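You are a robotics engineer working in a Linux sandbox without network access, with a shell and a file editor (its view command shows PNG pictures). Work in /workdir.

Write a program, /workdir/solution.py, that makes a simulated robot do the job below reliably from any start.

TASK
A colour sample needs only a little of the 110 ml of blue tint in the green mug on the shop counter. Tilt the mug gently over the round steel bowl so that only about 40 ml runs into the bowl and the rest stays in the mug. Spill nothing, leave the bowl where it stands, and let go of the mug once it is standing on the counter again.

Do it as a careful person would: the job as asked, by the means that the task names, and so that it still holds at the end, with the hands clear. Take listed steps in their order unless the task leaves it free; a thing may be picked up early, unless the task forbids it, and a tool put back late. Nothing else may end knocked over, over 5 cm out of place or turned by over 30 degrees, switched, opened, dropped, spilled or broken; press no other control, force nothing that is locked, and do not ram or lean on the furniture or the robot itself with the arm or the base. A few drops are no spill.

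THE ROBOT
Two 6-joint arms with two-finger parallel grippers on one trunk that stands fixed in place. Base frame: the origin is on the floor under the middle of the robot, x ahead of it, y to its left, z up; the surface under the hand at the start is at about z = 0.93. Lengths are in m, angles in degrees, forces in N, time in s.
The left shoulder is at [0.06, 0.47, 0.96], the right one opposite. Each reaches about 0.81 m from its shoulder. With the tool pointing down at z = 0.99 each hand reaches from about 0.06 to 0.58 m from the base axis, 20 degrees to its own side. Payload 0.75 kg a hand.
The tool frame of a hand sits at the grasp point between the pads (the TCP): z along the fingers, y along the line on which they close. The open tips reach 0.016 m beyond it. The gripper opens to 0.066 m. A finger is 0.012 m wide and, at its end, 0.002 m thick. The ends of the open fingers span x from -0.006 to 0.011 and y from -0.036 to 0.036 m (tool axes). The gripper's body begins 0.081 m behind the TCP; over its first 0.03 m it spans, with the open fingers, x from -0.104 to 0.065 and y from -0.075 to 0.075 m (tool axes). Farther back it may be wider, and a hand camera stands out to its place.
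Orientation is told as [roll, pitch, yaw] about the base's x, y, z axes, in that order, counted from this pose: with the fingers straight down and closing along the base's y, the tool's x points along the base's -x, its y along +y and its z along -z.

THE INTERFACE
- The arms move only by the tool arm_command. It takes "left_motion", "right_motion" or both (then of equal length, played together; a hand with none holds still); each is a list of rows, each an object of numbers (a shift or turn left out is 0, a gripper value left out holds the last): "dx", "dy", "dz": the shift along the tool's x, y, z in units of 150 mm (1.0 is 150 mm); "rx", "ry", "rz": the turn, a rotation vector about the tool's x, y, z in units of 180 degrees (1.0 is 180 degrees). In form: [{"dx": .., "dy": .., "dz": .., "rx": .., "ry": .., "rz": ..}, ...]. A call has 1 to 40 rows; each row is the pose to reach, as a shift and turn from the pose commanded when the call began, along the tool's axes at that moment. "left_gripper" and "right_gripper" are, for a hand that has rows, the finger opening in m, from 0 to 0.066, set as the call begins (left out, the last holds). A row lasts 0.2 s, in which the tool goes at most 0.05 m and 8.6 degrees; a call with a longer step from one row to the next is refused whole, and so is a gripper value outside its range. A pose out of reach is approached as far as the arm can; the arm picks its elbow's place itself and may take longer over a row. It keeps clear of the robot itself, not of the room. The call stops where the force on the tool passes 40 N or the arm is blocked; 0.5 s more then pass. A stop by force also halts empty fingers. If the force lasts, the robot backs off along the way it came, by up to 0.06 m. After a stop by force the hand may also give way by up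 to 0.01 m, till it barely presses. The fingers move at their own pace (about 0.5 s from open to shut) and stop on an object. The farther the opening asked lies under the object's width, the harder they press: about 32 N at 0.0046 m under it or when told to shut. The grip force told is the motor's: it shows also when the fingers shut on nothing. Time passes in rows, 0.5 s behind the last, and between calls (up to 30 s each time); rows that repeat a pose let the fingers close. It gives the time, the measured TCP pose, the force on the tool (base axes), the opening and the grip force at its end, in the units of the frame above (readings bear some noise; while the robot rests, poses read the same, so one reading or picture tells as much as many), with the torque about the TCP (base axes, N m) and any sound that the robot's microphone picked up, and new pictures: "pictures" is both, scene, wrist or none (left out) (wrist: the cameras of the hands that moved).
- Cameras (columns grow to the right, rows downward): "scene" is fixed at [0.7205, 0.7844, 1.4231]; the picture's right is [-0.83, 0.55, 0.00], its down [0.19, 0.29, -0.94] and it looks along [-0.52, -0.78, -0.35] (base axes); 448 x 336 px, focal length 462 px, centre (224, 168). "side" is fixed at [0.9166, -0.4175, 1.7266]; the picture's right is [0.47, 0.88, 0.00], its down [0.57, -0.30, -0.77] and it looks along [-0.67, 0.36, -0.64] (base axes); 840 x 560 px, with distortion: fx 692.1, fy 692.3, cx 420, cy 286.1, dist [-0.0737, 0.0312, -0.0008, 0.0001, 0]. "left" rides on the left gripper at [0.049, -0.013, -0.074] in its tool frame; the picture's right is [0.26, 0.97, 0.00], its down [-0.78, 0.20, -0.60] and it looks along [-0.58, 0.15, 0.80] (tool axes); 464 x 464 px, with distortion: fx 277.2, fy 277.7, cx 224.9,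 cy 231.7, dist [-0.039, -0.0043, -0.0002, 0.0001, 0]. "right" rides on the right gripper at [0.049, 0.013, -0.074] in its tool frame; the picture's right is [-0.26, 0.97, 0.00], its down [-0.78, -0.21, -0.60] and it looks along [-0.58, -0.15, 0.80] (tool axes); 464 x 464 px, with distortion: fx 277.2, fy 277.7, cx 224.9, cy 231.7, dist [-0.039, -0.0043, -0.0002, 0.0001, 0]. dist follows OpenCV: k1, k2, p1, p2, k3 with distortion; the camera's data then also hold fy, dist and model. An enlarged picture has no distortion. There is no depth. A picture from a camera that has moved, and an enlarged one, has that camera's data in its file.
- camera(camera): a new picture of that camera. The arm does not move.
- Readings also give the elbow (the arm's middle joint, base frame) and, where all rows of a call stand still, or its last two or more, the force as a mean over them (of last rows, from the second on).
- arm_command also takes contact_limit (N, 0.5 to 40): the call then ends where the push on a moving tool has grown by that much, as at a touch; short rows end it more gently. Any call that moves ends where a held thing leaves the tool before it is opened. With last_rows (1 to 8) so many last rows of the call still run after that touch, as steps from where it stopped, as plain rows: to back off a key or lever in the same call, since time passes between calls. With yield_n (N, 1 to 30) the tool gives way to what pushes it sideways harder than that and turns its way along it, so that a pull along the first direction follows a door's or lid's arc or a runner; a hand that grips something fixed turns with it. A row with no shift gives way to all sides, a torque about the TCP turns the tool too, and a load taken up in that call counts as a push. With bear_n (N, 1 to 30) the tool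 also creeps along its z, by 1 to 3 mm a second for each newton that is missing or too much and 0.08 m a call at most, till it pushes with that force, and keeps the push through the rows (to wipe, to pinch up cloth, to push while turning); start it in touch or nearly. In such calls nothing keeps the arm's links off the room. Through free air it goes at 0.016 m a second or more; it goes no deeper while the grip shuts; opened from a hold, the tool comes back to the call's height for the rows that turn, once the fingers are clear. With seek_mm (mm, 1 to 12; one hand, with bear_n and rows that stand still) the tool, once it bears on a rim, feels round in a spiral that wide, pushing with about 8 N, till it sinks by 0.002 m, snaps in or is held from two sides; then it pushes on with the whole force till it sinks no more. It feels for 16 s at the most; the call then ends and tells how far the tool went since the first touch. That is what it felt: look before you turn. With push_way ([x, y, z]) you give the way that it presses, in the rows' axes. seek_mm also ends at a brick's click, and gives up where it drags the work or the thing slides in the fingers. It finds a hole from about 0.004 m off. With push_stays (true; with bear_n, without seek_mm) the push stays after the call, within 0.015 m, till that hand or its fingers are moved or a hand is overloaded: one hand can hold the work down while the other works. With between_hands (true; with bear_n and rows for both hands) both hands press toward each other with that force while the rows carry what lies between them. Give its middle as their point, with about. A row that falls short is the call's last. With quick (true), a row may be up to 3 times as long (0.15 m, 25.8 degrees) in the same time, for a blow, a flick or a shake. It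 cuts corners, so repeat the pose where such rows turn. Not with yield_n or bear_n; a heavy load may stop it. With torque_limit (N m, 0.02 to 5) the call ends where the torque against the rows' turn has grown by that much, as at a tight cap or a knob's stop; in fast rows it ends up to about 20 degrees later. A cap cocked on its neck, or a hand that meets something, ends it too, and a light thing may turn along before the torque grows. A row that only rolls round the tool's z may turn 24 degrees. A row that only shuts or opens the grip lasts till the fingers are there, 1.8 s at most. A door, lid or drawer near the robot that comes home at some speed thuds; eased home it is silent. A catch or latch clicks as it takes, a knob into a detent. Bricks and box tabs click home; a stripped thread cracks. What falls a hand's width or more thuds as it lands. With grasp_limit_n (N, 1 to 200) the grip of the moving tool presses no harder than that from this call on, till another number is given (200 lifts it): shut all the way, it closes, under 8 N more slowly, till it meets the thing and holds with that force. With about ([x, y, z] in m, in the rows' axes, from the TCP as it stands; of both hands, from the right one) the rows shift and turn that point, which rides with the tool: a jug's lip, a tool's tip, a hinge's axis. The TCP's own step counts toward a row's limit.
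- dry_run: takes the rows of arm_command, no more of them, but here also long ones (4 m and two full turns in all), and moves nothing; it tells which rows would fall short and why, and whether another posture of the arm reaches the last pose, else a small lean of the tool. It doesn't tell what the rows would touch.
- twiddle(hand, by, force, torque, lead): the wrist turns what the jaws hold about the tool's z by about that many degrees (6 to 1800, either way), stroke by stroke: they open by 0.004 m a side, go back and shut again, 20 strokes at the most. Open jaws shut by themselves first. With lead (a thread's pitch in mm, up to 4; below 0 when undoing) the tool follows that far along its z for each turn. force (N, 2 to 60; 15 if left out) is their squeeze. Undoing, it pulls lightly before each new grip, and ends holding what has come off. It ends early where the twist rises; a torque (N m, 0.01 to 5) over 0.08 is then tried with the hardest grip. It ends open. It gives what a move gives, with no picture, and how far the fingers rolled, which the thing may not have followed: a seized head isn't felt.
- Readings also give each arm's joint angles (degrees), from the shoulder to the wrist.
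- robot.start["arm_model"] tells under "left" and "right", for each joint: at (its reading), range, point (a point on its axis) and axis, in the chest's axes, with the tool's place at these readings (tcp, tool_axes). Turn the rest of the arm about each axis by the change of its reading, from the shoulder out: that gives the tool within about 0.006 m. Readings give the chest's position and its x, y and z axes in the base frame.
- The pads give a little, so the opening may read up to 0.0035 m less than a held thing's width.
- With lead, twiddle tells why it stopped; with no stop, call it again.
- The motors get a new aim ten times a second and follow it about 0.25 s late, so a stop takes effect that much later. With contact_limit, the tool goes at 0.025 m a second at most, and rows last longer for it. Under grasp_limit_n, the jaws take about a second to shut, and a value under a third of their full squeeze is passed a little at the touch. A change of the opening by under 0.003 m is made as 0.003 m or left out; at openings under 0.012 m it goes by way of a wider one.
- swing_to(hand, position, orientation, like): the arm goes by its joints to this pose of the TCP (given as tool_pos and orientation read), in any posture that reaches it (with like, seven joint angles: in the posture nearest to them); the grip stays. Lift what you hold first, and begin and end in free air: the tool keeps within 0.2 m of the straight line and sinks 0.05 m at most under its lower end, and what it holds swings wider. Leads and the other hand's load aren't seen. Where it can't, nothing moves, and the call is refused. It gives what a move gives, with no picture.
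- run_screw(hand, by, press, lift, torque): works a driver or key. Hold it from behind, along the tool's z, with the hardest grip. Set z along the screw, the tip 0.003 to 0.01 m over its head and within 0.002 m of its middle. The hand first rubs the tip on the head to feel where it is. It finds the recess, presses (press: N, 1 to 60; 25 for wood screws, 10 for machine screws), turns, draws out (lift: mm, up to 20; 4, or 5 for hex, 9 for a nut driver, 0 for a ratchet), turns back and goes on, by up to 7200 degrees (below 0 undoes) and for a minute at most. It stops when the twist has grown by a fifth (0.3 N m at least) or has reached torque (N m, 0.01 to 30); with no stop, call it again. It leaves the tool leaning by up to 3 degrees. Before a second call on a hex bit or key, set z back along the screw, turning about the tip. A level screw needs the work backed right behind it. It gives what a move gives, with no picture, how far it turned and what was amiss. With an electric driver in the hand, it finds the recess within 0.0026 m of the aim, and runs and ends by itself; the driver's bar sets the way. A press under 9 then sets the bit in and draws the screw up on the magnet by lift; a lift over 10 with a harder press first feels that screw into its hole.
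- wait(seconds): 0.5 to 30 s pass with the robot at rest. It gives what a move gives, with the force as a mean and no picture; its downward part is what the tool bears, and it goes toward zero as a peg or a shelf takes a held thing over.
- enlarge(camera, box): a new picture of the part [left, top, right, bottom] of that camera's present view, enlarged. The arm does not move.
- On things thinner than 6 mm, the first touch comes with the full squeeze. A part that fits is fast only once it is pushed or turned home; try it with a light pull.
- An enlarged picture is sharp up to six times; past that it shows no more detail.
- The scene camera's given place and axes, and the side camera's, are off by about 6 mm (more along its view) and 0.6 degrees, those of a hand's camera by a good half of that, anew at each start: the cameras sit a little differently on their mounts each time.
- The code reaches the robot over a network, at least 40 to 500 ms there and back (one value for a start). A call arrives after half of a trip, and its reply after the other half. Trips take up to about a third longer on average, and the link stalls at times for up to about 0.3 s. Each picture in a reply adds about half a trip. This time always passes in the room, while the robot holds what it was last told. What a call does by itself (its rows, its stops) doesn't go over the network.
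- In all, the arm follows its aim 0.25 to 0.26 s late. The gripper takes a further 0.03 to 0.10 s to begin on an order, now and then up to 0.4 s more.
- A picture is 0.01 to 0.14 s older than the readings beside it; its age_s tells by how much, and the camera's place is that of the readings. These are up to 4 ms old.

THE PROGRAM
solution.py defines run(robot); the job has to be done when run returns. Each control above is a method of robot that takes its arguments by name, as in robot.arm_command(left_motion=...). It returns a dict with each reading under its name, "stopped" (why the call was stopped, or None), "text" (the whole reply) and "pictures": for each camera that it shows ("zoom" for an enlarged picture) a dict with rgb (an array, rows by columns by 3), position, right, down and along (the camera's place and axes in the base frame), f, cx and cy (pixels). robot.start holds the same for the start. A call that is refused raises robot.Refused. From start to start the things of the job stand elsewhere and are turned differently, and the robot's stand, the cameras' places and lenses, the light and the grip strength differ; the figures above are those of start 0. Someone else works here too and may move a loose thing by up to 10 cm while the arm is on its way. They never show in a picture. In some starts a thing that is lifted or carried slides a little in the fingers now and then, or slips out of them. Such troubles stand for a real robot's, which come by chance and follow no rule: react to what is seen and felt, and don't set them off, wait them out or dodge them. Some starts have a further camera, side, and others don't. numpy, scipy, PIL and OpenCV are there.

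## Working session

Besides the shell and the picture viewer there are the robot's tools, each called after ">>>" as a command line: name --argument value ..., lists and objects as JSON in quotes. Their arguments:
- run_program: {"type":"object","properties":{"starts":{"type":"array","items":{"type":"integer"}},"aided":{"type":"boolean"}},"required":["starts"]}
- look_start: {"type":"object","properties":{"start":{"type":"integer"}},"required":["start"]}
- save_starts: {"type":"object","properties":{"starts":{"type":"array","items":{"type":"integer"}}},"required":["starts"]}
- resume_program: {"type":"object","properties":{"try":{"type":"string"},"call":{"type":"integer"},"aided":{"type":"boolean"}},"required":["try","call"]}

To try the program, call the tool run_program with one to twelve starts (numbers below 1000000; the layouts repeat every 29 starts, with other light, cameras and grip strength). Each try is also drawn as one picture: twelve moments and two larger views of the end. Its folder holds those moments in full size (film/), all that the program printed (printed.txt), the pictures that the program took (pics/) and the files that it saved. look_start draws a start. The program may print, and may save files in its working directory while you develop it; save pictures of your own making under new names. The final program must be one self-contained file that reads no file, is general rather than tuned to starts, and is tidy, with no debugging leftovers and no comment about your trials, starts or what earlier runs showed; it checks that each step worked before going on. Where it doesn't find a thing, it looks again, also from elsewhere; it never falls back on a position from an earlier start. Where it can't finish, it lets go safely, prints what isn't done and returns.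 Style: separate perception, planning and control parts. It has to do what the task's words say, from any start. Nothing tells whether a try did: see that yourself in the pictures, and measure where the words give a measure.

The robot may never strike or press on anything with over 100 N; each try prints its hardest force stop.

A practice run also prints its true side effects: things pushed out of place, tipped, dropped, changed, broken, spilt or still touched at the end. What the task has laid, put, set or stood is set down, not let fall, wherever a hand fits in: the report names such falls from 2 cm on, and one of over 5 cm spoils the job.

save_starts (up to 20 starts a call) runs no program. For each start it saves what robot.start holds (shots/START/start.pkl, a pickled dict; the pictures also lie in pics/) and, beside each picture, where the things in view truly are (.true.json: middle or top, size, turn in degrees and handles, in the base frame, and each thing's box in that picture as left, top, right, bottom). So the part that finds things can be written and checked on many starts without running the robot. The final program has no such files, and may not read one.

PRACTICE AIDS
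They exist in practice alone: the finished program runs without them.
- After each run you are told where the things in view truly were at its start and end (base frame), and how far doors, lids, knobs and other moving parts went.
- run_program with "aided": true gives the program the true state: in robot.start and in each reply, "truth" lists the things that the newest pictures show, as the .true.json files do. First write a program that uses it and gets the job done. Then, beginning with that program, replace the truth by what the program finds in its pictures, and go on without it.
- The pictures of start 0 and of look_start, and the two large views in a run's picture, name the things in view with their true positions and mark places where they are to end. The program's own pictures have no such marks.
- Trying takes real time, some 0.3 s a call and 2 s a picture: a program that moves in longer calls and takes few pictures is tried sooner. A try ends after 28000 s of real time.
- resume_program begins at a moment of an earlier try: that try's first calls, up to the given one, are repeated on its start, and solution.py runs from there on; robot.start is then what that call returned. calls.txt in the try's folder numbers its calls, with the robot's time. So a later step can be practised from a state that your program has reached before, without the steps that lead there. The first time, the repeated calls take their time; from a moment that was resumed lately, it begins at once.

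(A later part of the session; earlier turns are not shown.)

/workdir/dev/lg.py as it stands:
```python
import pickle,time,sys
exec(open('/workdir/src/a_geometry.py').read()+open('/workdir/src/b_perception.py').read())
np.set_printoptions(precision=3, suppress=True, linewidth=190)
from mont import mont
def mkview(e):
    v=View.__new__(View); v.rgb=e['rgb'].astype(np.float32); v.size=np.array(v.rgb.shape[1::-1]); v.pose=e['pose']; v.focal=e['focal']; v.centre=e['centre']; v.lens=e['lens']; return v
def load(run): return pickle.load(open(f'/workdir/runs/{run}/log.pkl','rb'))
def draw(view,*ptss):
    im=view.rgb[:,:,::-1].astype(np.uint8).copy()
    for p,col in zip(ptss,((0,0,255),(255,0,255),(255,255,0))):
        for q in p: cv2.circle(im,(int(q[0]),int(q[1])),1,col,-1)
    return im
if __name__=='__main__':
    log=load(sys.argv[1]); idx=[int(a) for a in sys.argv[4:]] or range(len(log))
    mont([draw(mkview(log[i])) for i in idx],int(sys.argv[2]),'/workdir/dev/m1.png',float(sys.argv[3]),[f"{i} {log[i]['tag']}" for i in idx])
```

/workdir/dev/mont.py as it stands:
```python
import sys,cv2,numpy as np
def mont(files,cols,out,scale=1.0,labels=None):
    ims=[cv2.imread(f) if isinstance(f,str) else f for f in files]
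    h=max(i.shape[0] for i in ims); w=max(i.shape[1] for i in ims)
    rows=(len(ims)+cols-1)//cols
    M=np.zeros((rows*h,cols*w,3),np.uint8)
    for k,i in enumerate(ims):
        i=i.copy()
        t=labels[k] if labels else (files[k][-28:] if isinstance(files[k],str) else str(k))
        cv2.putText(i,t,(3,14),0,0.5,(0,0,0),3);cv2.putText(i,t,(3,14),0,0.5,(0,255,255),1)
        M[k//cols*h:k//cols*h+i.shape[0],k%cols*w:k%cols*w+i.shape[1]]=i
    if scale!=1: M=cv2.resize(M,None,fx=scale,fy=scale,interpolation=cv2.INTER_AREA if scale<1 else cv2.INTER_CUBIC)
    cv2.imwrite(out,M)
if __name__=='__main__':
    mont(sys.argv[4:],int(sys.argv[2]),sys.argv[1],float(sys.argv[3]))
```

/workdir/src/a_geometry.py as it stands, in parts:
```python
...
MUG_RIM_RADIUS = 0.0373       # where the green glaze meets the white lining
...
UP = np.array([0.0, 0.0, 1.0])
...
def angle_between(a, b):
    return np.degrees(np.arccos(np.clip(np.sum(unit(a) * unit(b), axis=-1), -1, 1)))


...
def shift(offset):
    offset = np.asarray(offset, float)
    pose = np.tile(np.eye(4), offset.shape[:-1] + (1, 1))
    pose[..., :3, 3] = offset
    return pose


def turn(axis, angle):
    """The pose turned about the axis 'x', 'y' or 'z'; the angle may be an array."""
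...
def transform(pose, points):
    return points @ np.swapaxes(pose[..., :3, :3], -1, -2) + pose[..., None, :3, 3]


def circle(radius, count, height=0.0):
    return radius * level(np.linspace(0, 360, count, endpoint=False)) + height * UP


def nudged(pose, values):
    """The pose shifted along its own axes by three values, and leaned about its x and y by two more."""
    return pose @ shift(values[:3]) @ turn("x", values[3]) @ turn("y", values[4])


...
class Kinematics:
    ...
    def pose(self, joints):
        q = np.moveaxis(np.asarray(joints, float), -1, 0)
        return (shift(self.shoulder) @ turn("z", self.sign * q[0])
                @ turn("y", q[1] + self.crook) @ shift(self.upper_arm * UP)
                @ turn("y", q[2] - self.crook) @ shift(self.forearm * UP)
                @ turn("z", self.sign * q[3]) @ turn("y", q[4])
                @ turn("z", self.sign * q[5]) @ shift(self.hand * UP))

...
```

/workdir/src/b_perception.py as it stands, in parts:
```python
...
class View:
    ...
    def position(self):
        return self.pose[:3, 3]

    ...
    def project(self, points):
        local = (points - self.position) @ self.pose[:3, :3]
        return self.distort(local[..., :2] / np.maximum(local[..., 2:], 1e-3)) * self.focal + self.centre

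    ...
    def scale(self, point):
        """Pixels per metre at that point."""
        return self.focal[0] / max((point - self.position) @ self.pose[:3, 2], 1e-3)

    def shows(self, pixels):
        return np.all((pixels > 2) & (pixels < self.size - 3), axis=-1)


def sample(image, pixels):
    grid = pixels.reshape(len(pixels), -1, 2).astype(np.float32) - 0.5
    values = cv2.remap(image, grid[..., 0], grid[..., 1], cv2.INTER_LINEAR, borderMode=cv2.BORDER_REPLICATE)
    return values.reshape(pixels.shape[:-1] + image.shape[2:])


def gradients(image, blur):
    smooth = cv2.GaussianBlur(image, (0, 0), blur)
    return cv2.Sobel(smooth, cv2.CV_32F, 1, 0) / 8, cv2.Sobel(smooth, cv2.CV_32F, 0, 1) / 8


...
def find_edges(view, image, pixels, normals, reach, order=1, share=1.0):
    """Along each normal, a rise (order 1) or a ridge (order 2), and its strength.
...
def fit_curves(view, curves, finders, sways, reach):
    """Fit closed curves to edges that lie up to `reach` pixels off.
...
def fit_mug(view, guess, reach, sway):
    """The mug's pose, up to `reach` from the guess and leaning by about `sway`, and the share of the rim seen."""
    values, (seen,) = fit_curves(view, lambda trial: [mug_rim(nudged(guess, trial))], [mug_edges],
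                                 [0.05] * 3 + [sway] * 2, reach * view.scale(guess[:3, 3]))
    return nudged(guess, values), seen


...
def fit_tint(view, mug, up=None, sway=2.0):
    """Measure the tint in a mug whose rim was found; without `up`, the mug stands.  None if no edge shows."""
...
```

View /workdir/dev/m1.png

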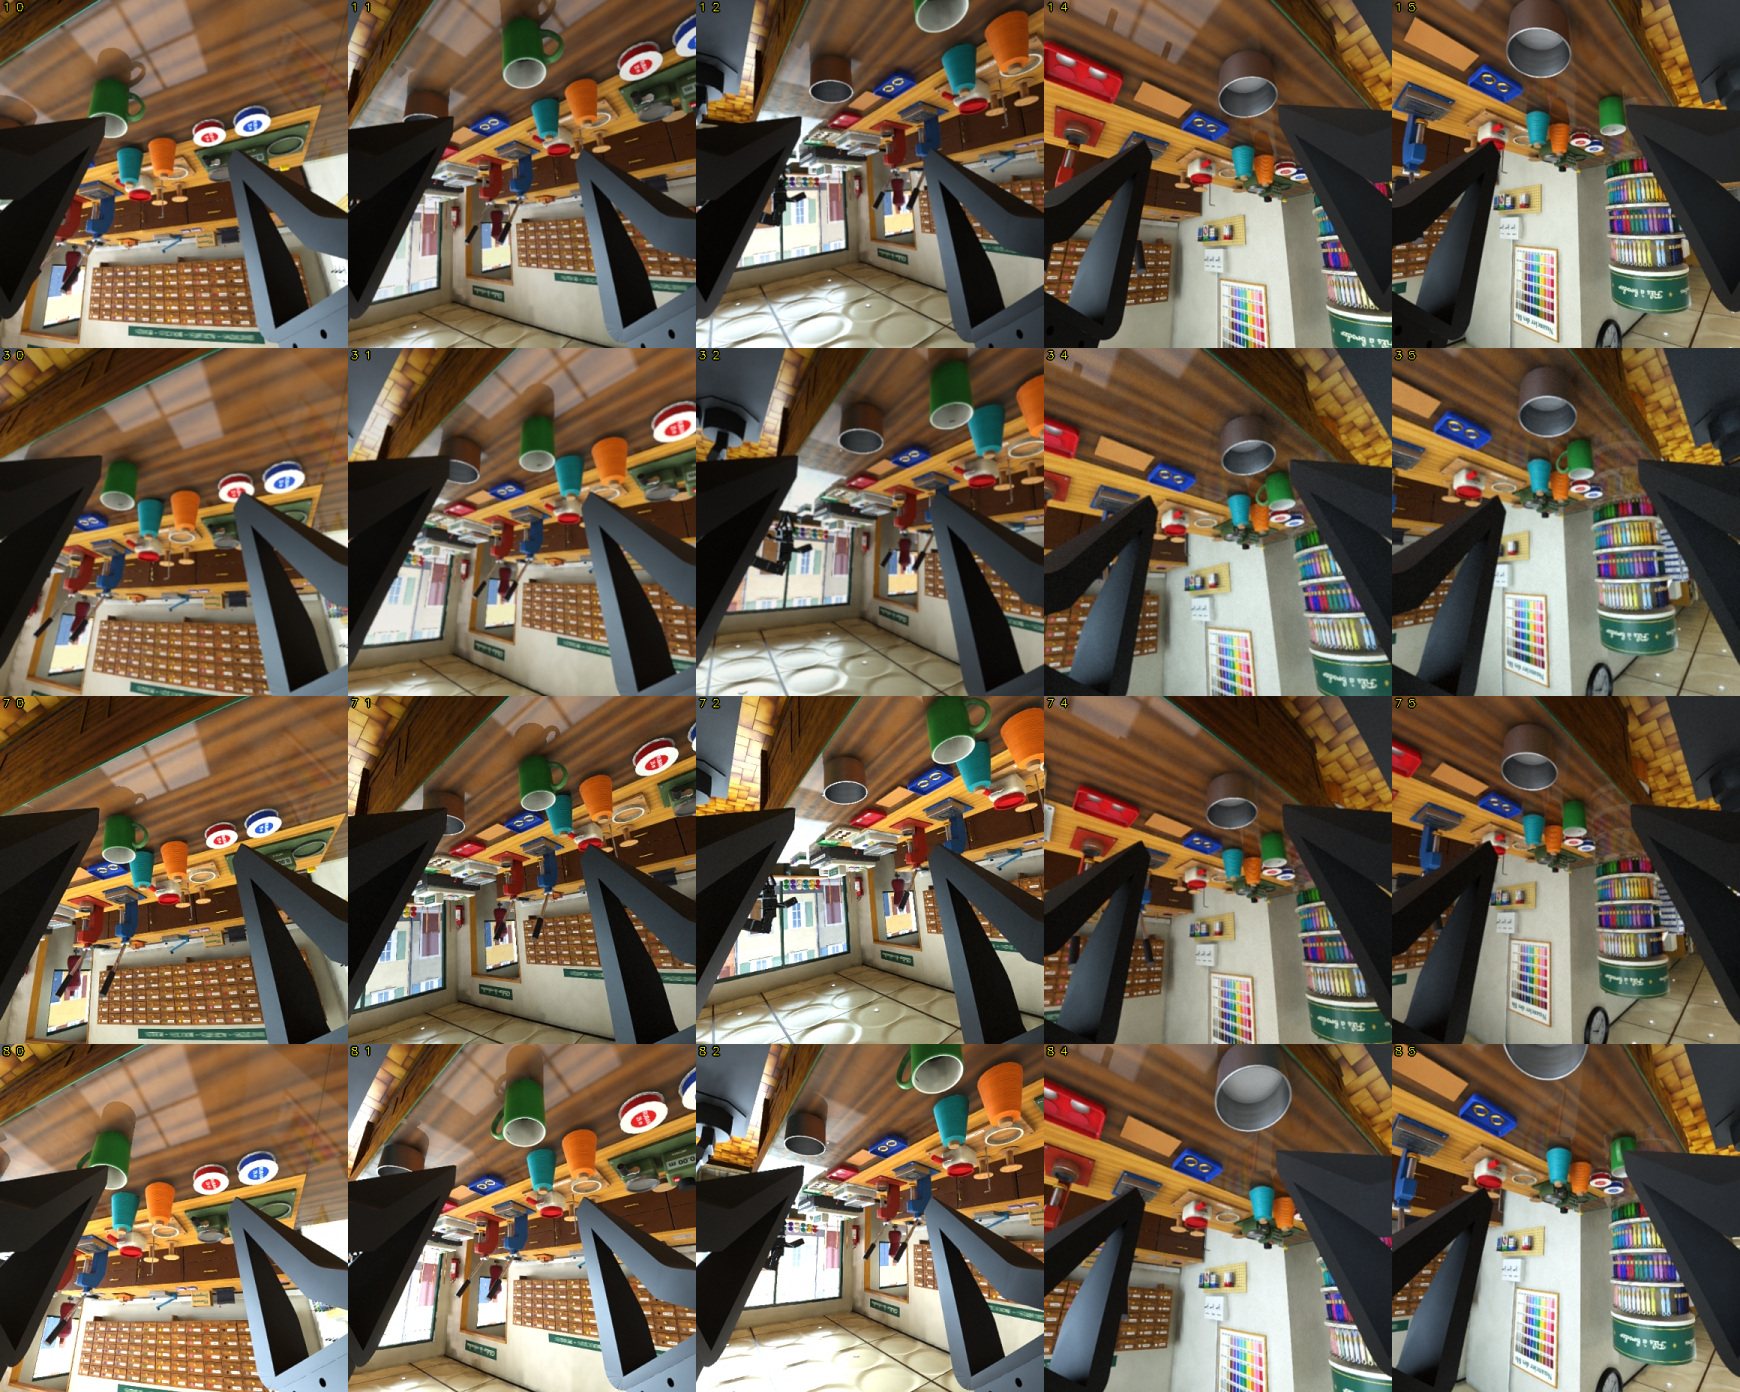

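```bash
cd /workdir/dev; cat > det.py <<'E'
from lg import *
SEARCH_AREA = np.mgrid[0.12:0.72:0.002, -0.55:0.7:0.002].transpose(1, 2, 0)

def ring_candidates(view, radius, height, count=3):
    """Middles of level rings of this radius near this height that are pale or grey inside, the likeliest first."""
    step = 0.002
    size = int(radius / step) + 6
    offsets = np.mgrid[-size:size + 1, -size:size + 1] * step
    distance, angle = np.hypot(*offsets), 2 * np.arctan2(*offsets)
    ring = np.exp(-((distance - radius) / 0.004) ** 2)
    disc = 1.0 * (distance < radius - 0.008)
    found = []
    for z in height + np.linspace(-0.03, 0.03, 5):
        points = np.pad(SEARCH_AREA, ((0, 0), (0, 0), (0, 1)), constant_values=z)
        pixels = view.project(points)
        top, shown = sample(view.rgb, pixels), view.shows(pixels)
        slopes = np.vectorize(complex)(0,0)
        dx, dy = gradients(np.log(top + 20), 1.0)
        slope = ((dx + 1j * dy) ** 2).sum(axis=2)
        slope *= shown / (np.abs(slope) + 0.03 ** 2)
        edges = sum(cv2.filter2D(part, -1, wave * ring / ring.sum()) for part, wave in ((slope.real, np.cos(angle)), (slope.imag, np.sin(angle))))
        grey = shown * np.interp(np.ptp(top, axis=2) / (top.max(axis=2) + 15), [0.25, 0.45], [1, 0])
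        scores = edges * cv2.filter2D(grey, -1, disc / disc.sum())
        peaks = (scores == maximum_filter1d(maximum_filter1d(scores, 25, axis=0), 25, axis=1)) & (scores > 0.1)
        found += zip(scores[peaks], points[peaks])
    best = []
    for score, point in sorted(found, key=lambda entry: -entry[0]):
        if all(angle_between(point - view.position, other - view.position) > 4 for _,other in best):
            best.append((score,point))
    return best[:count]

if __name__=='__main__':
  for s in (1,3,7,8,13,16,21,26):
    log=load(f'010_start{s}')
    for i,e in enumerate(log):
        if e['tag'] in('look','top'):
            v=mkview(e); t=time.time(); out=f'{s:2d} {i} '
            for nm,r,z in (('mug',MUG_RIM_RADIUS,1.025),('bowl',0.059,1.0)):
                c=ring_candidates(v,r,z)
                vis=v.shows(v.project(e[nm]+circle(r,12))).mean()
                out+=f' | {nm} vis{vis:.1f} '+' '.join(('*' if angle_between(p-v.position,e[nm]-v.position)<7 else ' ')+f'{sc:.2f}({p[0]:.2f},{p[1]:.2f})' for sc,p in c).ljust(56)
            print(out,round(time.time()-t,1))
E
python3 det.py
```

```text
 1 0  | mug vis1.0  0.78(0.63,0.53) *0.56(0.41,0.18)  0.55(0.52,0.37)       | bowl vis0.6  0.47(0.70,-0.12)  0.43(0.68,0.54)  0.35(0.65,0.37)      1.0
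 1 1  | mug vis1.0 *0.88(0.38,0.20)  0.56(0.64,0.36)  0.52(0.66,-0.07)      | bowl vis1.0  0.46(0.63,-0.05)  0.39(0.71,-0.49)  0.31(0.60,-0.53)    1.0
 1 2  | mug vis1.0  0.75(0.30,-0.01) *0.57(0.38,0.20)  0.49(0.61,-0.32)     | bowl vis1.0 *0.86(0.36,-0.14)  0.46(0.62,-0.05)  0.44(0.47,-0.39)    1.0
 1 4  | mug vis1.0  0.65(0.52,0.20)  0.57(0.67,0.22)  0.55(0.35,-0.16)      | bowl vis1.0 *0.89(0.37,-0.14)  0.39(0.68,0.40)  0.39(0.58,0.33)      1.0
 1 5  | mug vis1.0 *0.91(0.38,0.17) *0.76(0.52,0.30)  0.63(0.52,0.21)       | bowl vis1.0 *0.89(0.37,-0.14)  0.51(0.72,-0.22)  0.37(0.44,0.30)     1.0
 1 7  | mug vis1.0 *0.89(0.39,0.20)  0.40(0.46,0.14)  0.39(0.40,0.08)       | bowl vis0.0  0.35(0.31,0.11)  0.35(0.19,-0.02)  0.33(0.43,0.12)      1.0
 3 0  | mug vis1.0 *0.88(0.45,0.19)  0.59(0.54,0.51)  0.51(0.36,0.39)       | bowl vis0.8  0.40(0.70,-0.03)  0.40(0.54,0.11)  0.38(0.61,0.52)      1.0
 3 1  | mug vis1.0 *0.88(0.46,0.17)  0.62(0.40,-0.01)  0.50(0.70,-0.04)     | bowl vis1.0 *0.54(0.43,-0.09)  0.41(0.57,-0.43)  0.33(0.71,-0.47)    1.0
 3 2  | mug vis1.0 *0.89(0.47,0.16)  0.66(0.38,0.02)  0.49(0.12,-0.07)      | bowl vis1.0 *0.90(0.43,-0.08)  0.46(0.13,-0.15)  0.40(0.60,-0.55)    1.0
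 3 4  | mug vis1.0 *0.90(0.45,0.09) *0.75(0.53,0.29)  0.58(0.36,-0.16)      | bowl vis1.0 *0.88(0.39,-0.11)  0.45(0.72,-0.30)  0.40(0.51,0.21)     1.0
 3 5  | mug vis1.0 *0.89(0.46,0.10) *0.77(0.54,0.31)  0.56(0.36,-0.15)      | bowl vis1.0 *0.89(0.40,-0.11)  0.34(0.61,0.69)  0.33(0.59,0.30)      1.0
 3 7  | mug vis1.0 *0.86(0.47,0.14)  0.43(0.42,-0.06)  0.37(0.18,-0.10)     | bowl vis0.6  0.36(0.49,0.13)  0.36(0.45,0.12)  0.31(0.51,0.06)       1.0
 7 0  | mug vis1.0 *0.82(0.48,0.16)  0.63(0.67,0.58)  0.54(0.55,0.39)       | bowl vis1.0  0.38(0.71,0.02)  0.36(0.61,0.54)  0.24(0.71,-0.29)      1.0
 7 1  | mug vis1.0 *0.86(0.49,0.15)  0.44(0.69,0.03)  0.44(0.53,0.38)       | bowl vis1.0  0.50(0.53,-0.31) *0.46(0.41,-0.13)  0.39(0.72,0.00)     1.0
 7 2  | mug vis1.0 *0.87(0.48,0.17)  0.68(0.35,0.00)  0.42(0.72,-0.01)      | bowl vis1.0 *0.82(0.42,-0.13)  0.42(0.53,-0.32)  0.40(0.72,0.01)     1.0
 7 4  | mug vis1.0 *0.85(0.51,0.14) *0.83(0.59,0.33)  0.61(0.39,-0.16)      | bowl vis1.0 *0.88(0.43,-0.12)  0.45(0.59,0.25)  0.30(0.61,0.41)      1.0
 7 5  | mug vis1.0 *0.90(0.50,0.14) *0.81(0.58,0.33)  0.60(0.39,-0.15)      | bowl vis1.0 *0.89(0.43,-0.12)  0.45(0.58,0.25)  0.32(0.66,0.42)      1.0
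 7 7  | mug vis1.0 *0.88(0.50,0.16)  0.48(0.44,0.11)  0.36(0.56,0.06)       | bowl vis0.4  0.34(0.52,0.15)  0.30(0.27,-0.11)  0.29(0.48,0.15)      0.9
 8 0  | mug vis1.0  0.62(0.69,0.33)  0.57(0.51,0.47)  0.56(0.51,0.38)       | bowl vis0.0  0.39(0.71,-0.13)  0.35(0.72,0.51)  0.34(0.55,0.47)      1.0
 8 1  | mug vis1.0 *0.87(0.39,0.20)  0.60(0.70,0.32)  0.52(0.51,0.37)       | bowl vis1.0  0.45(0.72,-0.14)  0.33(0.55,0.38)  0.32(0.68,-0.45)     1.0
 8 2  | mug vis1.0 *0.89(0.39,0.19)  0.61(0.28,-0.10)  0.49(0.64,-0.07)     | bowl vis1.0 *0.90(0.33,-0.26)  0.49(0.54,-0.55)  0.41(0.71,-0.16)    1.0
 8 4  | mug vis1.0  0.56(0.25,-0.26)  0.50(0.71,-0.22)  0.50(0.68,0.23)     | bowl vis1.0 *0.86(0.30,-0.20)  0.45(0.70,-0.24)  0.26(0.69,0.43)     1.0
 8 5  | mug vis1.0 *0.69(0.45,0.31) *0.63(0.45,0.22)  0.54(0.67,0.23)       | bowl vis0.5  0.44(0.52,0.50)  0.36(0.40,0.34)  0.34(0.70,-0.24)      1.0
 8 7  | mug vis1.0 *0.86(0.39,0.19)  0.42(0.18,-0.04)  0.30(0.27,0.16)      | bowl vis0.0  0.40(0.38,0.17)  0.33(0.39,0.20)  0.32(0.17,-0.01)      0.9
13 0  | mug vis1.0  0.62(0.69,0.36)  0.56(0.47,0.46)  0.56(0.46,0.37)       | bowl vis0.4  0.45(0.71,-0.12)  0.37(0.72,0.54)  0.35(0.52,0.37)      1.0
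13 1  | mug vis1.0 *0.83(0.39,0.07)  0.59(0.70,0.35)  0.53(0.47,0.36)       | bowl vis1.0  0.43(0.72,-0.13)  0.42(0.68,-0.55) *0.40(0.31,-0.10)    1.0
13 2  | mug vis1.0 *0.87(0.38,0.08)  0.65(0.28,0.01)  0.49(0.67,-0.10)      | bowl vis1.0 *0.90(0.31,-0.08)  0.46(0.72,-0.13)  0.44(0.47,-0.40)    1.0
13 4  | mug vis1.0  0.62(0.25,-0.16)  0.59(0.27,-0.09)  0.43(0.65,0.05)     | bowl vis1.0 *0.66(0.30,-0.04)  0.49(0.70,-0.24) *0.40(0.28,-0.08)    1.1
13 5  | mug vis1.0 *0.88(0.38,0.06)  0.67(0.45,0.29) *0.66(0.45,0.19)       | bowl vis1.0 *0.84(0.29,-0.06)  0.48(0.55,0.47)  0.43(0.43,0.17)      1.0
13 7  | mug vis1.0 *0.88(0.39,0.07) *0.45(0.40,0.07)  0.31(0.16,-0.04)      | bowl vis1.0  0.42(0.40,0.05)  0.33(0.41,0.06) *0.32(0.30,-0.07)      1.0
16 0  | mug vis1.0 *0.63(0.31,0.06)  0.58(0.60,0.53)  0.53(0.47,0.48)       | bowl vis0.0  0.45(0.59,0.00)  0.38(0.68,0.55)  0.37(0.70,0.38)       1.0
16 1  | mug vis1.0 *0.80(0.33,0.06)  0.72(0.26,-0.05)  0.57(0.70,0.37)      | bowl vis1.0  0.40(0.65,-0.05) *0.40(0.30,-0.17)  0.38(0.35,0.01)     1.0
16 2  | mug vis1.0 *0.85(0.34,0.06)  0.76(0.27,-0.04)  0.51(0.62,-0.02)     | bowl vis1.0 *0.70(0.31,-0.18)  0.45(0.49,-0.40)  0.39(0.70,-0.09)    1.0
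16 4  | mug vis1.0  0.53(0.58,-0.28)  0.46(0.24,-0.26)  0.41(0.26,-0.25)    | bowl vis1.0 *0.86(0.29,-0.20)  0.46(0.72,-0.26)  0.30(0.70,0.35)     1.0
16 5  | mug vis1.0 *0.88(0.31,0.03)  0.85(0.46,0.29)  0.54(0.56,-0.27)      | bowl vis0.6  0.45(0.52,0.43)  0.42(0.35,0.14)  0.40(0.72,-0.24)      1.0
16 7  | mug vis1.0 *0.85(0.33,0.06)  0.32(0.24,0.06)  0.27(0.22,-0.09)      | bowl vis0.2  0.44(0.34,0.04)  0.37(0.31,0.05)  0.31(0.35,0.06)       0.9
21 0  | mug vis1.0 *0.83(0.51,0.16)  0.58(0.54,0.55)  0.53(0.53,0.46)       | bowl vis1.0  0.36(0.63,0.59)  0.34(0.63,0.48)  0.30(0.61,0.07)       1.0
21 1  | mug vis1.0 *0.85(0.51,0.15)  0.58(0.44,-0.01)  0.42(0.72,0.21)      | bowl vis1.0 *0.87(0.50,-0.13)  0.37(0.65,-0.44)  0.33(0.61,0.07)     1.0
21 2  | mug vis1.0 *0.86(0.51,0.14)  0.54(0.44,-0.02)  0.45(0.72,0.20)      | bowl vis1.0 *0.86(0.49,-0.11)  0.39(0.59,-0.34)  0.34(0.37,-0.21)    1.0
21 4  | mug vis1.0 *0.84(0.50,0.13)  0.75(0.52,0.29)  0.56(0.42,-0.12)      | bowl vis1.0  0.86(0.62,0.31) *0.84(0.46,-0.09)  0.71(0.65,0.53)      1.0
21 5  | mug vis1.0 *0.87(0.49,0.12)  0.76(0.53,0.39)  0.58(0.42,-0.12)      | bowl vis1.0 *0.85(0.46,-0.10)  0.85(0.61,0.29)  0.65(0.64,0.62)      1.0
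21 7  | mug vis1.0 *0.84(0.52,0.13)  0.42(0.47,-0.02)  0.37(0.58,0.06)      | bowl vis0.7 *0.42(0.47,-0.14)  0.35(0.53,0.12)  0.32(0.28,-0.11)     1.0
26 0  | mug vis1.0 *0.86(0.43,0.34)  0.56(0.56,0.56)  0.49(0.54,0.46)       | bowl vis0.8  0.42(0.63,-0.04)  0.36(0.63,0.57)  0.35(0.48,0.31)      0.9
26 1  | mug vis1.0 *0.86(0.44,0.34)  0.50(0.64,-0.04)  0.46(0.28,-0.06)     | bowl vis1.0  0.42(0.52,0.32)  0.37(0.67,-0.07)  0.36(0.69,-0.48)     0.9
26 2  | mug vis0.0  0.69(0.38,-0.05)  0.49(0.43,-0.28)  0.46(0.30,-0.08)    | bowl vis1.0 *0.81(0.44,-0.19)  0.44(0.48,-0.40)  0.40(0.35,-0.26)    0.9
26 4  | mug vis1.0 *0.74(0.54,0.36)  0.52(0.41,-0.20)  0.44(0.35,-0.25)     | bowl vis1.0 *0.83(0.44,-0.18)  0.37(0.65,0.57) *0.30(0.43,-0.19)     0.9
26 5  | mug vis1.0 *0.83(0.44,0.29) *0.68(0.56,0.40)  0.50(0.41,-0.18)      | bowl vis1.0 *0.85(0.45,-0.17)  0.57(0.54,0.51)  0.49(0.67,0.60)      0.9
26 7  | mug vis1.0 *0.87(0.43,0.34)  0.28(0.28,-0.03)  0.27(0.47,0.21)      | bowl vis0.0  0.30(0.44,0.35)  0.29(0.44,0.32)  0.25(0.29,-0.04)      0.9
```

```bash
cd /workdir/dev; python3 - <<'E'
from lg import *
ims=[];labs=[]
for s in (1,3,7,8,13,16,21,26):
    log=load(f'010_start{s}')
    for i,e in enumerate(log):
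        if e['tag']=='bowl' or (s==21 and i in (4,5)):
            ims.append(draw(mkview(e))); labs.append(f'{s} {i}'); print(ims[-1].shape,e['focal'],e['err'])
mont(ims,6,'/workdir/dev/m1.png',0.55,labs)
E
```

```text
(464, 464, 3) [1222.6 1222.6] [-0.001  0.    -0.004]
(464, 464, 3) [758.8 758.8] [0.    0.004 0.   ]
(464, 464, 3) [1142.6 1142.6] [0.    0.001 0.004]
(464, 464, 3) [858.9 858.9] [-0.004  0.     0.001]
(464, 464, 3) [1224.7 1224.7] [ 0.    -0.001  0.005]
(464, 464, 3) [890.8 890.8] [0.    0.001 0.004]
(464, 464, 3) [1219.5 1219.5] [-0.001 -0.003 -0.005]
(464, 464, 3) [559.3 559.3] [0.002 0.002 0.004]
(464, 464, 3) [962.9 962.9] [0.001 0.002 0.004]
(464, 464, 3) [821.9 821.9] [ 0.001 -0.001  0.   ]
(464, 464, 3) [1182.7 1182.7] [ 0.002 -0.001 -0.003]
(464, 464, 3) [566.2 566.2] [-0.003 -0.005  0.   ]
(464, 464, 3) [1288.2 1288.2] [ 0.001 -0.001 -0.003]
(464, 464, 3) [277.2 277.7] [0.002 0.    0.01 ]
(464, 464, 3) [277.2 277.7] [0.002 0.    0.01 ]
(464, 464, 3) [902.7 902.7] [0.002 0.    0.01 ]
(464, 464, 3) [1328.2 1328.2] [0.002 0.001 0.002]
(464, 464, 3) [779.8 779.8] [-0.004 -0.    -0.001]
```

View /workdir/dev/m1.png

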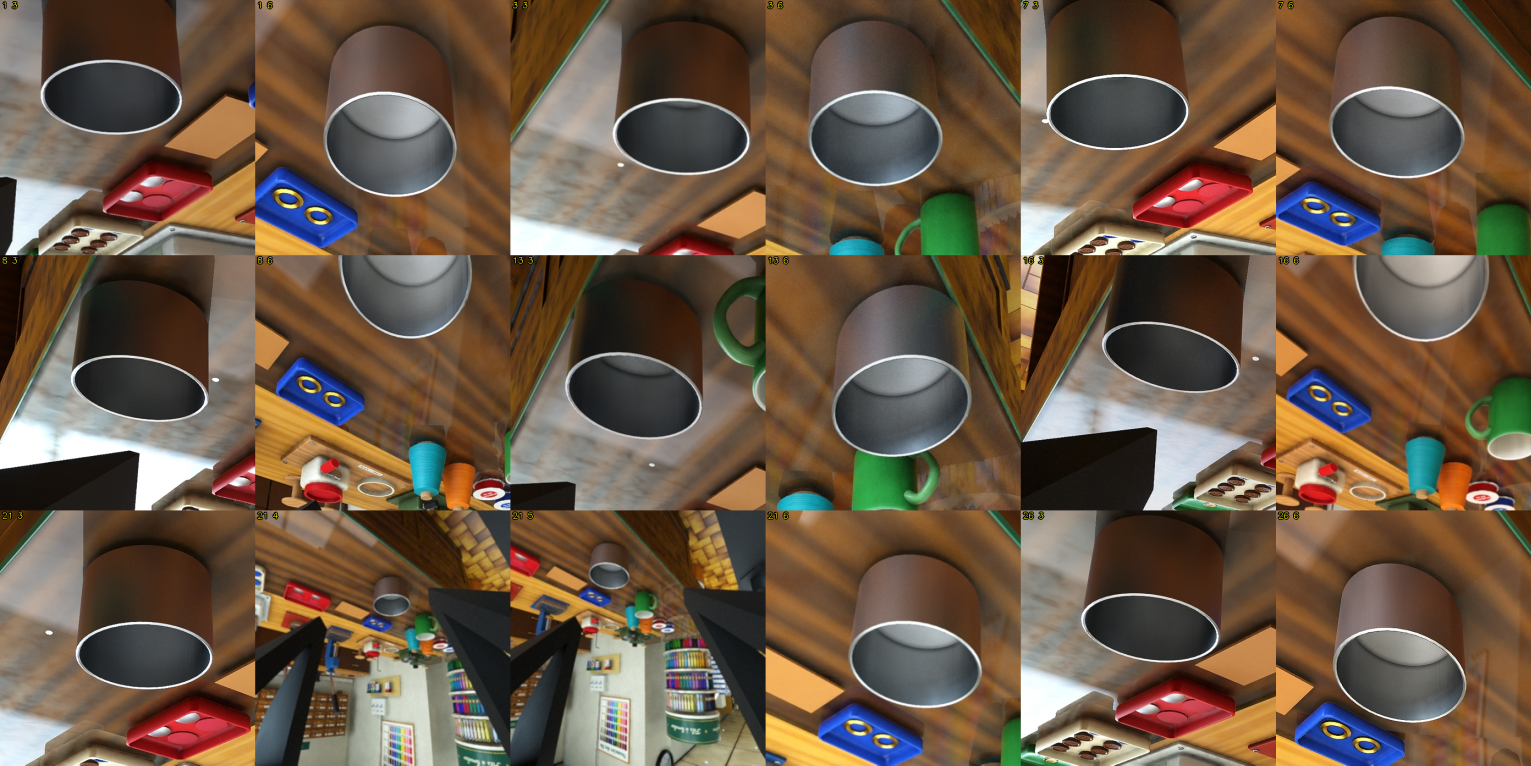

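```bash
cd /workdir/dev; cat > det2.py <<'E'
from det import *
BOWL_RIM_RADIUS=0.058
def bowl_edges(view, points, pixels, normals, reach):
    light = np.log(view.rgb.min(axis=2) + 20)
    found, strength = find_edges(view, light, pixels, normals, reach, order=2)
    inside = sample(view.rgb, found - 5 * normals)
    return found, (strength > 0.015) & (np.ptp(inside, axis=1) < 0.35 * inside.max(axis=1) + 5)
def fit_bowl(view, guess, reach, sway):
    values, (seen,) = fit_curves(view, lambda trial: [transform(nudged(guess, trial), circle(BOWL_RIM_RADIUS, 200))], [bowl_edges],
                                 [0.05] * 3 + [sway] * 2, reach * view.scale(guess[:3, 3]))
    return nudged(guess, values), seen
def upright(view,pose):
    tip=Rotation.from_rotvec(np.cross(pose[:3,2],UP))
    return view.position+tip.apply(pose[:3,3]-view.position)
if __name__=='__main__':
  for s in (1,3,7,8,13,16,21,26):
    log=load(f'010_start{s}')
    for i,e in enumerate(log):
        if e['tag']=='bowl':
            v=mkview(e); c=ring_candidates(mkview(log[i-1]),0.058,1.0)[0]
            p,seen=fit_bowl(v,shift(c[1]),0.008,8)
            u=upright(v,p)
            rng=np.linalg.norm(p[:3,3]-v.position); tr=np.linalg.norm(e['bowl']-v.position)
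            print(s,e['side'],'seen %.2f'%seen,'raw',((p[:3,3]-e['bowl'])*1e3).round(),'tilt %.1f'%angle_between(p[:3,2],UP),'upright',((u-e['bowl'])*1e3).round(),'range %.0f err %.1f'%(tr*1e3,(rng-tr)*1e3),'cam',v.position.round(2))
        if e['tag']=='topzoom':
            v=mkview(e); c=ring_candidates(mkview(log[i-1]),MUG_RIM_RADIUS,1.025)[0]
            p,seen=fit_mug(v,shift(c[1])@turn('z',e['yaw']),0.008,0.5); g=fit_tint(v,p); u=upright(v,g.mug)
            print('     mug seen %.2f'%seen,'raw',((g.mug[:3,3]-e['mug'])*1e3).round(),'tilt %.1f'%angle_between(g.mug[:3,2],UP),'upright',((u-e['mug'])*1e3).round(),'V %.1f %.2f'%(g.volume,g.seen))
E
python3 det2.py
```

```text
1 left seen 0.78 raw [-22.   5. -27.] tilt 3.8 upright [ -0.   5. -12.] range 627 err 1.6 cam [0.14 0.35 1.3 ]
1 right seen 0.84 raw [-5.  2. -1.] tilt 0.6 upright [-9.  1. -4.] range 441 err -1.2 cam [ 0.14 -0.36  1.3 ]
     mug seen 1.00 raw [-8.  9. -2.] tilt 4.3 upright [ 6. 13. -2.] V 100.7 1.00
3 left seen 0.80 raw [33. 15. -8.] tilt 2.3 upright [ 21.  11. -13.] range 586 err 7.6 cam [0.14 0.35 1.3 ]
3 right seen 0.88 raw [  9. -14.  -5.] tilt 2.4 upright [-1. -5. -6.] range 473 err 0.1 cam [ 0.15 -0.37  1.3 ]
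     mug seen 1.00 raw [9. 4. 7.] tilt 2.9 upright [ 3. -3.  8.] V 80.4 0.77
7 left seen 0.83 raw [-32.  -9. -19.] tilt 5.0 upright [ -7.   1. -13.] range 610 err 2.2 cam [0.15 0.35 1.3 ]
7 right seen 0.85 raw [ 1. -8. -7.] tilt 0.2 upright [ 1. -7. -7.] range 488 err 1.0 cam [ 0.15 -0.36  1.3 ]
     mug seen 1.00 raw [-9.  0. -0.] tilt 6.0 upright [ 7. 13. -1.] V 85.9 1.00
8 left seen 0.84 raw [ 6. -6. -9.] tilt 0.7 upright [  3.  -4. -15.] range 667 err 10.6 cam [0.13 0.36 1.3 ]
8 right seen 0.31 raw [208. 716. -30.] tilt 4.3 upright [230. 722.  17.] range 375 err 625.0 cam [ 0.14 -0.36  1.3 ]
     mug seen 1.00 raw [1. 1. 3.] tilt 1.0 upright [ 1. -2.  4.] V 92.0 0.72
13 left seen 0.78 raw [-6. -6. -4.] tilt 1.2 upright [-13.  -5.  -8.] range 534 err 4.8 cam [0.14 0.35 1.3 ]
13 right seen 0.70 raw [-9. 10. -0.] tilt 3.9 upright [ -0.  -9. -15.] range 459 err 3.9 cam [ 0.14 -0.36  1.3 ]
     mug seen 1.00 raw [-4.  0.  3.] tilt 0.7 upright [-2. -1.  3.] V 103.8 0.83
16 left seen 0.84 raw [ 10.  12. -34.] tilt 3.1 upright [  0.  -2. -14.] range 651 err 8.9 cam [0.14 0.35 1.3 ]
16 right seen 0.26 raw [247. 646. -26.] tilt 9.4 upright [ 199.  607. -155.] range 366 err 590.4 cam [ 0.15 -0.36  1.29]
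     mug seen 1.00 raw [10.  7.  3.] tilt 3.8 upright [ 5. -4.  5.] V 90.7 0.78
21 left seen 0.86 raw [18. -4.  3.] tilt 2.3 upright [  6.  -2. -13.] range 642 err 10.8 cam [0.14 0.36 1.3 ]
21 right seen 0.00 raw [150. 402. -30.] tilt 0.0 upright [150. 402. -30.] range 497 err 364.9 cam [ 0.15 -0.36  1.3 ]
     mug seen 1.00 raw [ 1. -2.  7.] tilt 2.2 upright [-5. -5.  8.] V 87.0 0.57
26 left seen 0.77 raw [ -3.  -1. -16.] tilt 4.7 upright [-25. -16. -12.] range 665 err 7.5 cam [0.14 0.35 1.3 ]
26 right seen 0.87 raw [13. -2. 13.] tilt 2.9 upright [-2. -1. -2.] range 461 err -0.5 cam [ 0.15 -0.37  1.3 ]
     mug seen 0.99 raw [-2.  5.  3.] tilt 3.5 upright [ 0. -6.  5.] V 86.9 0.79
```

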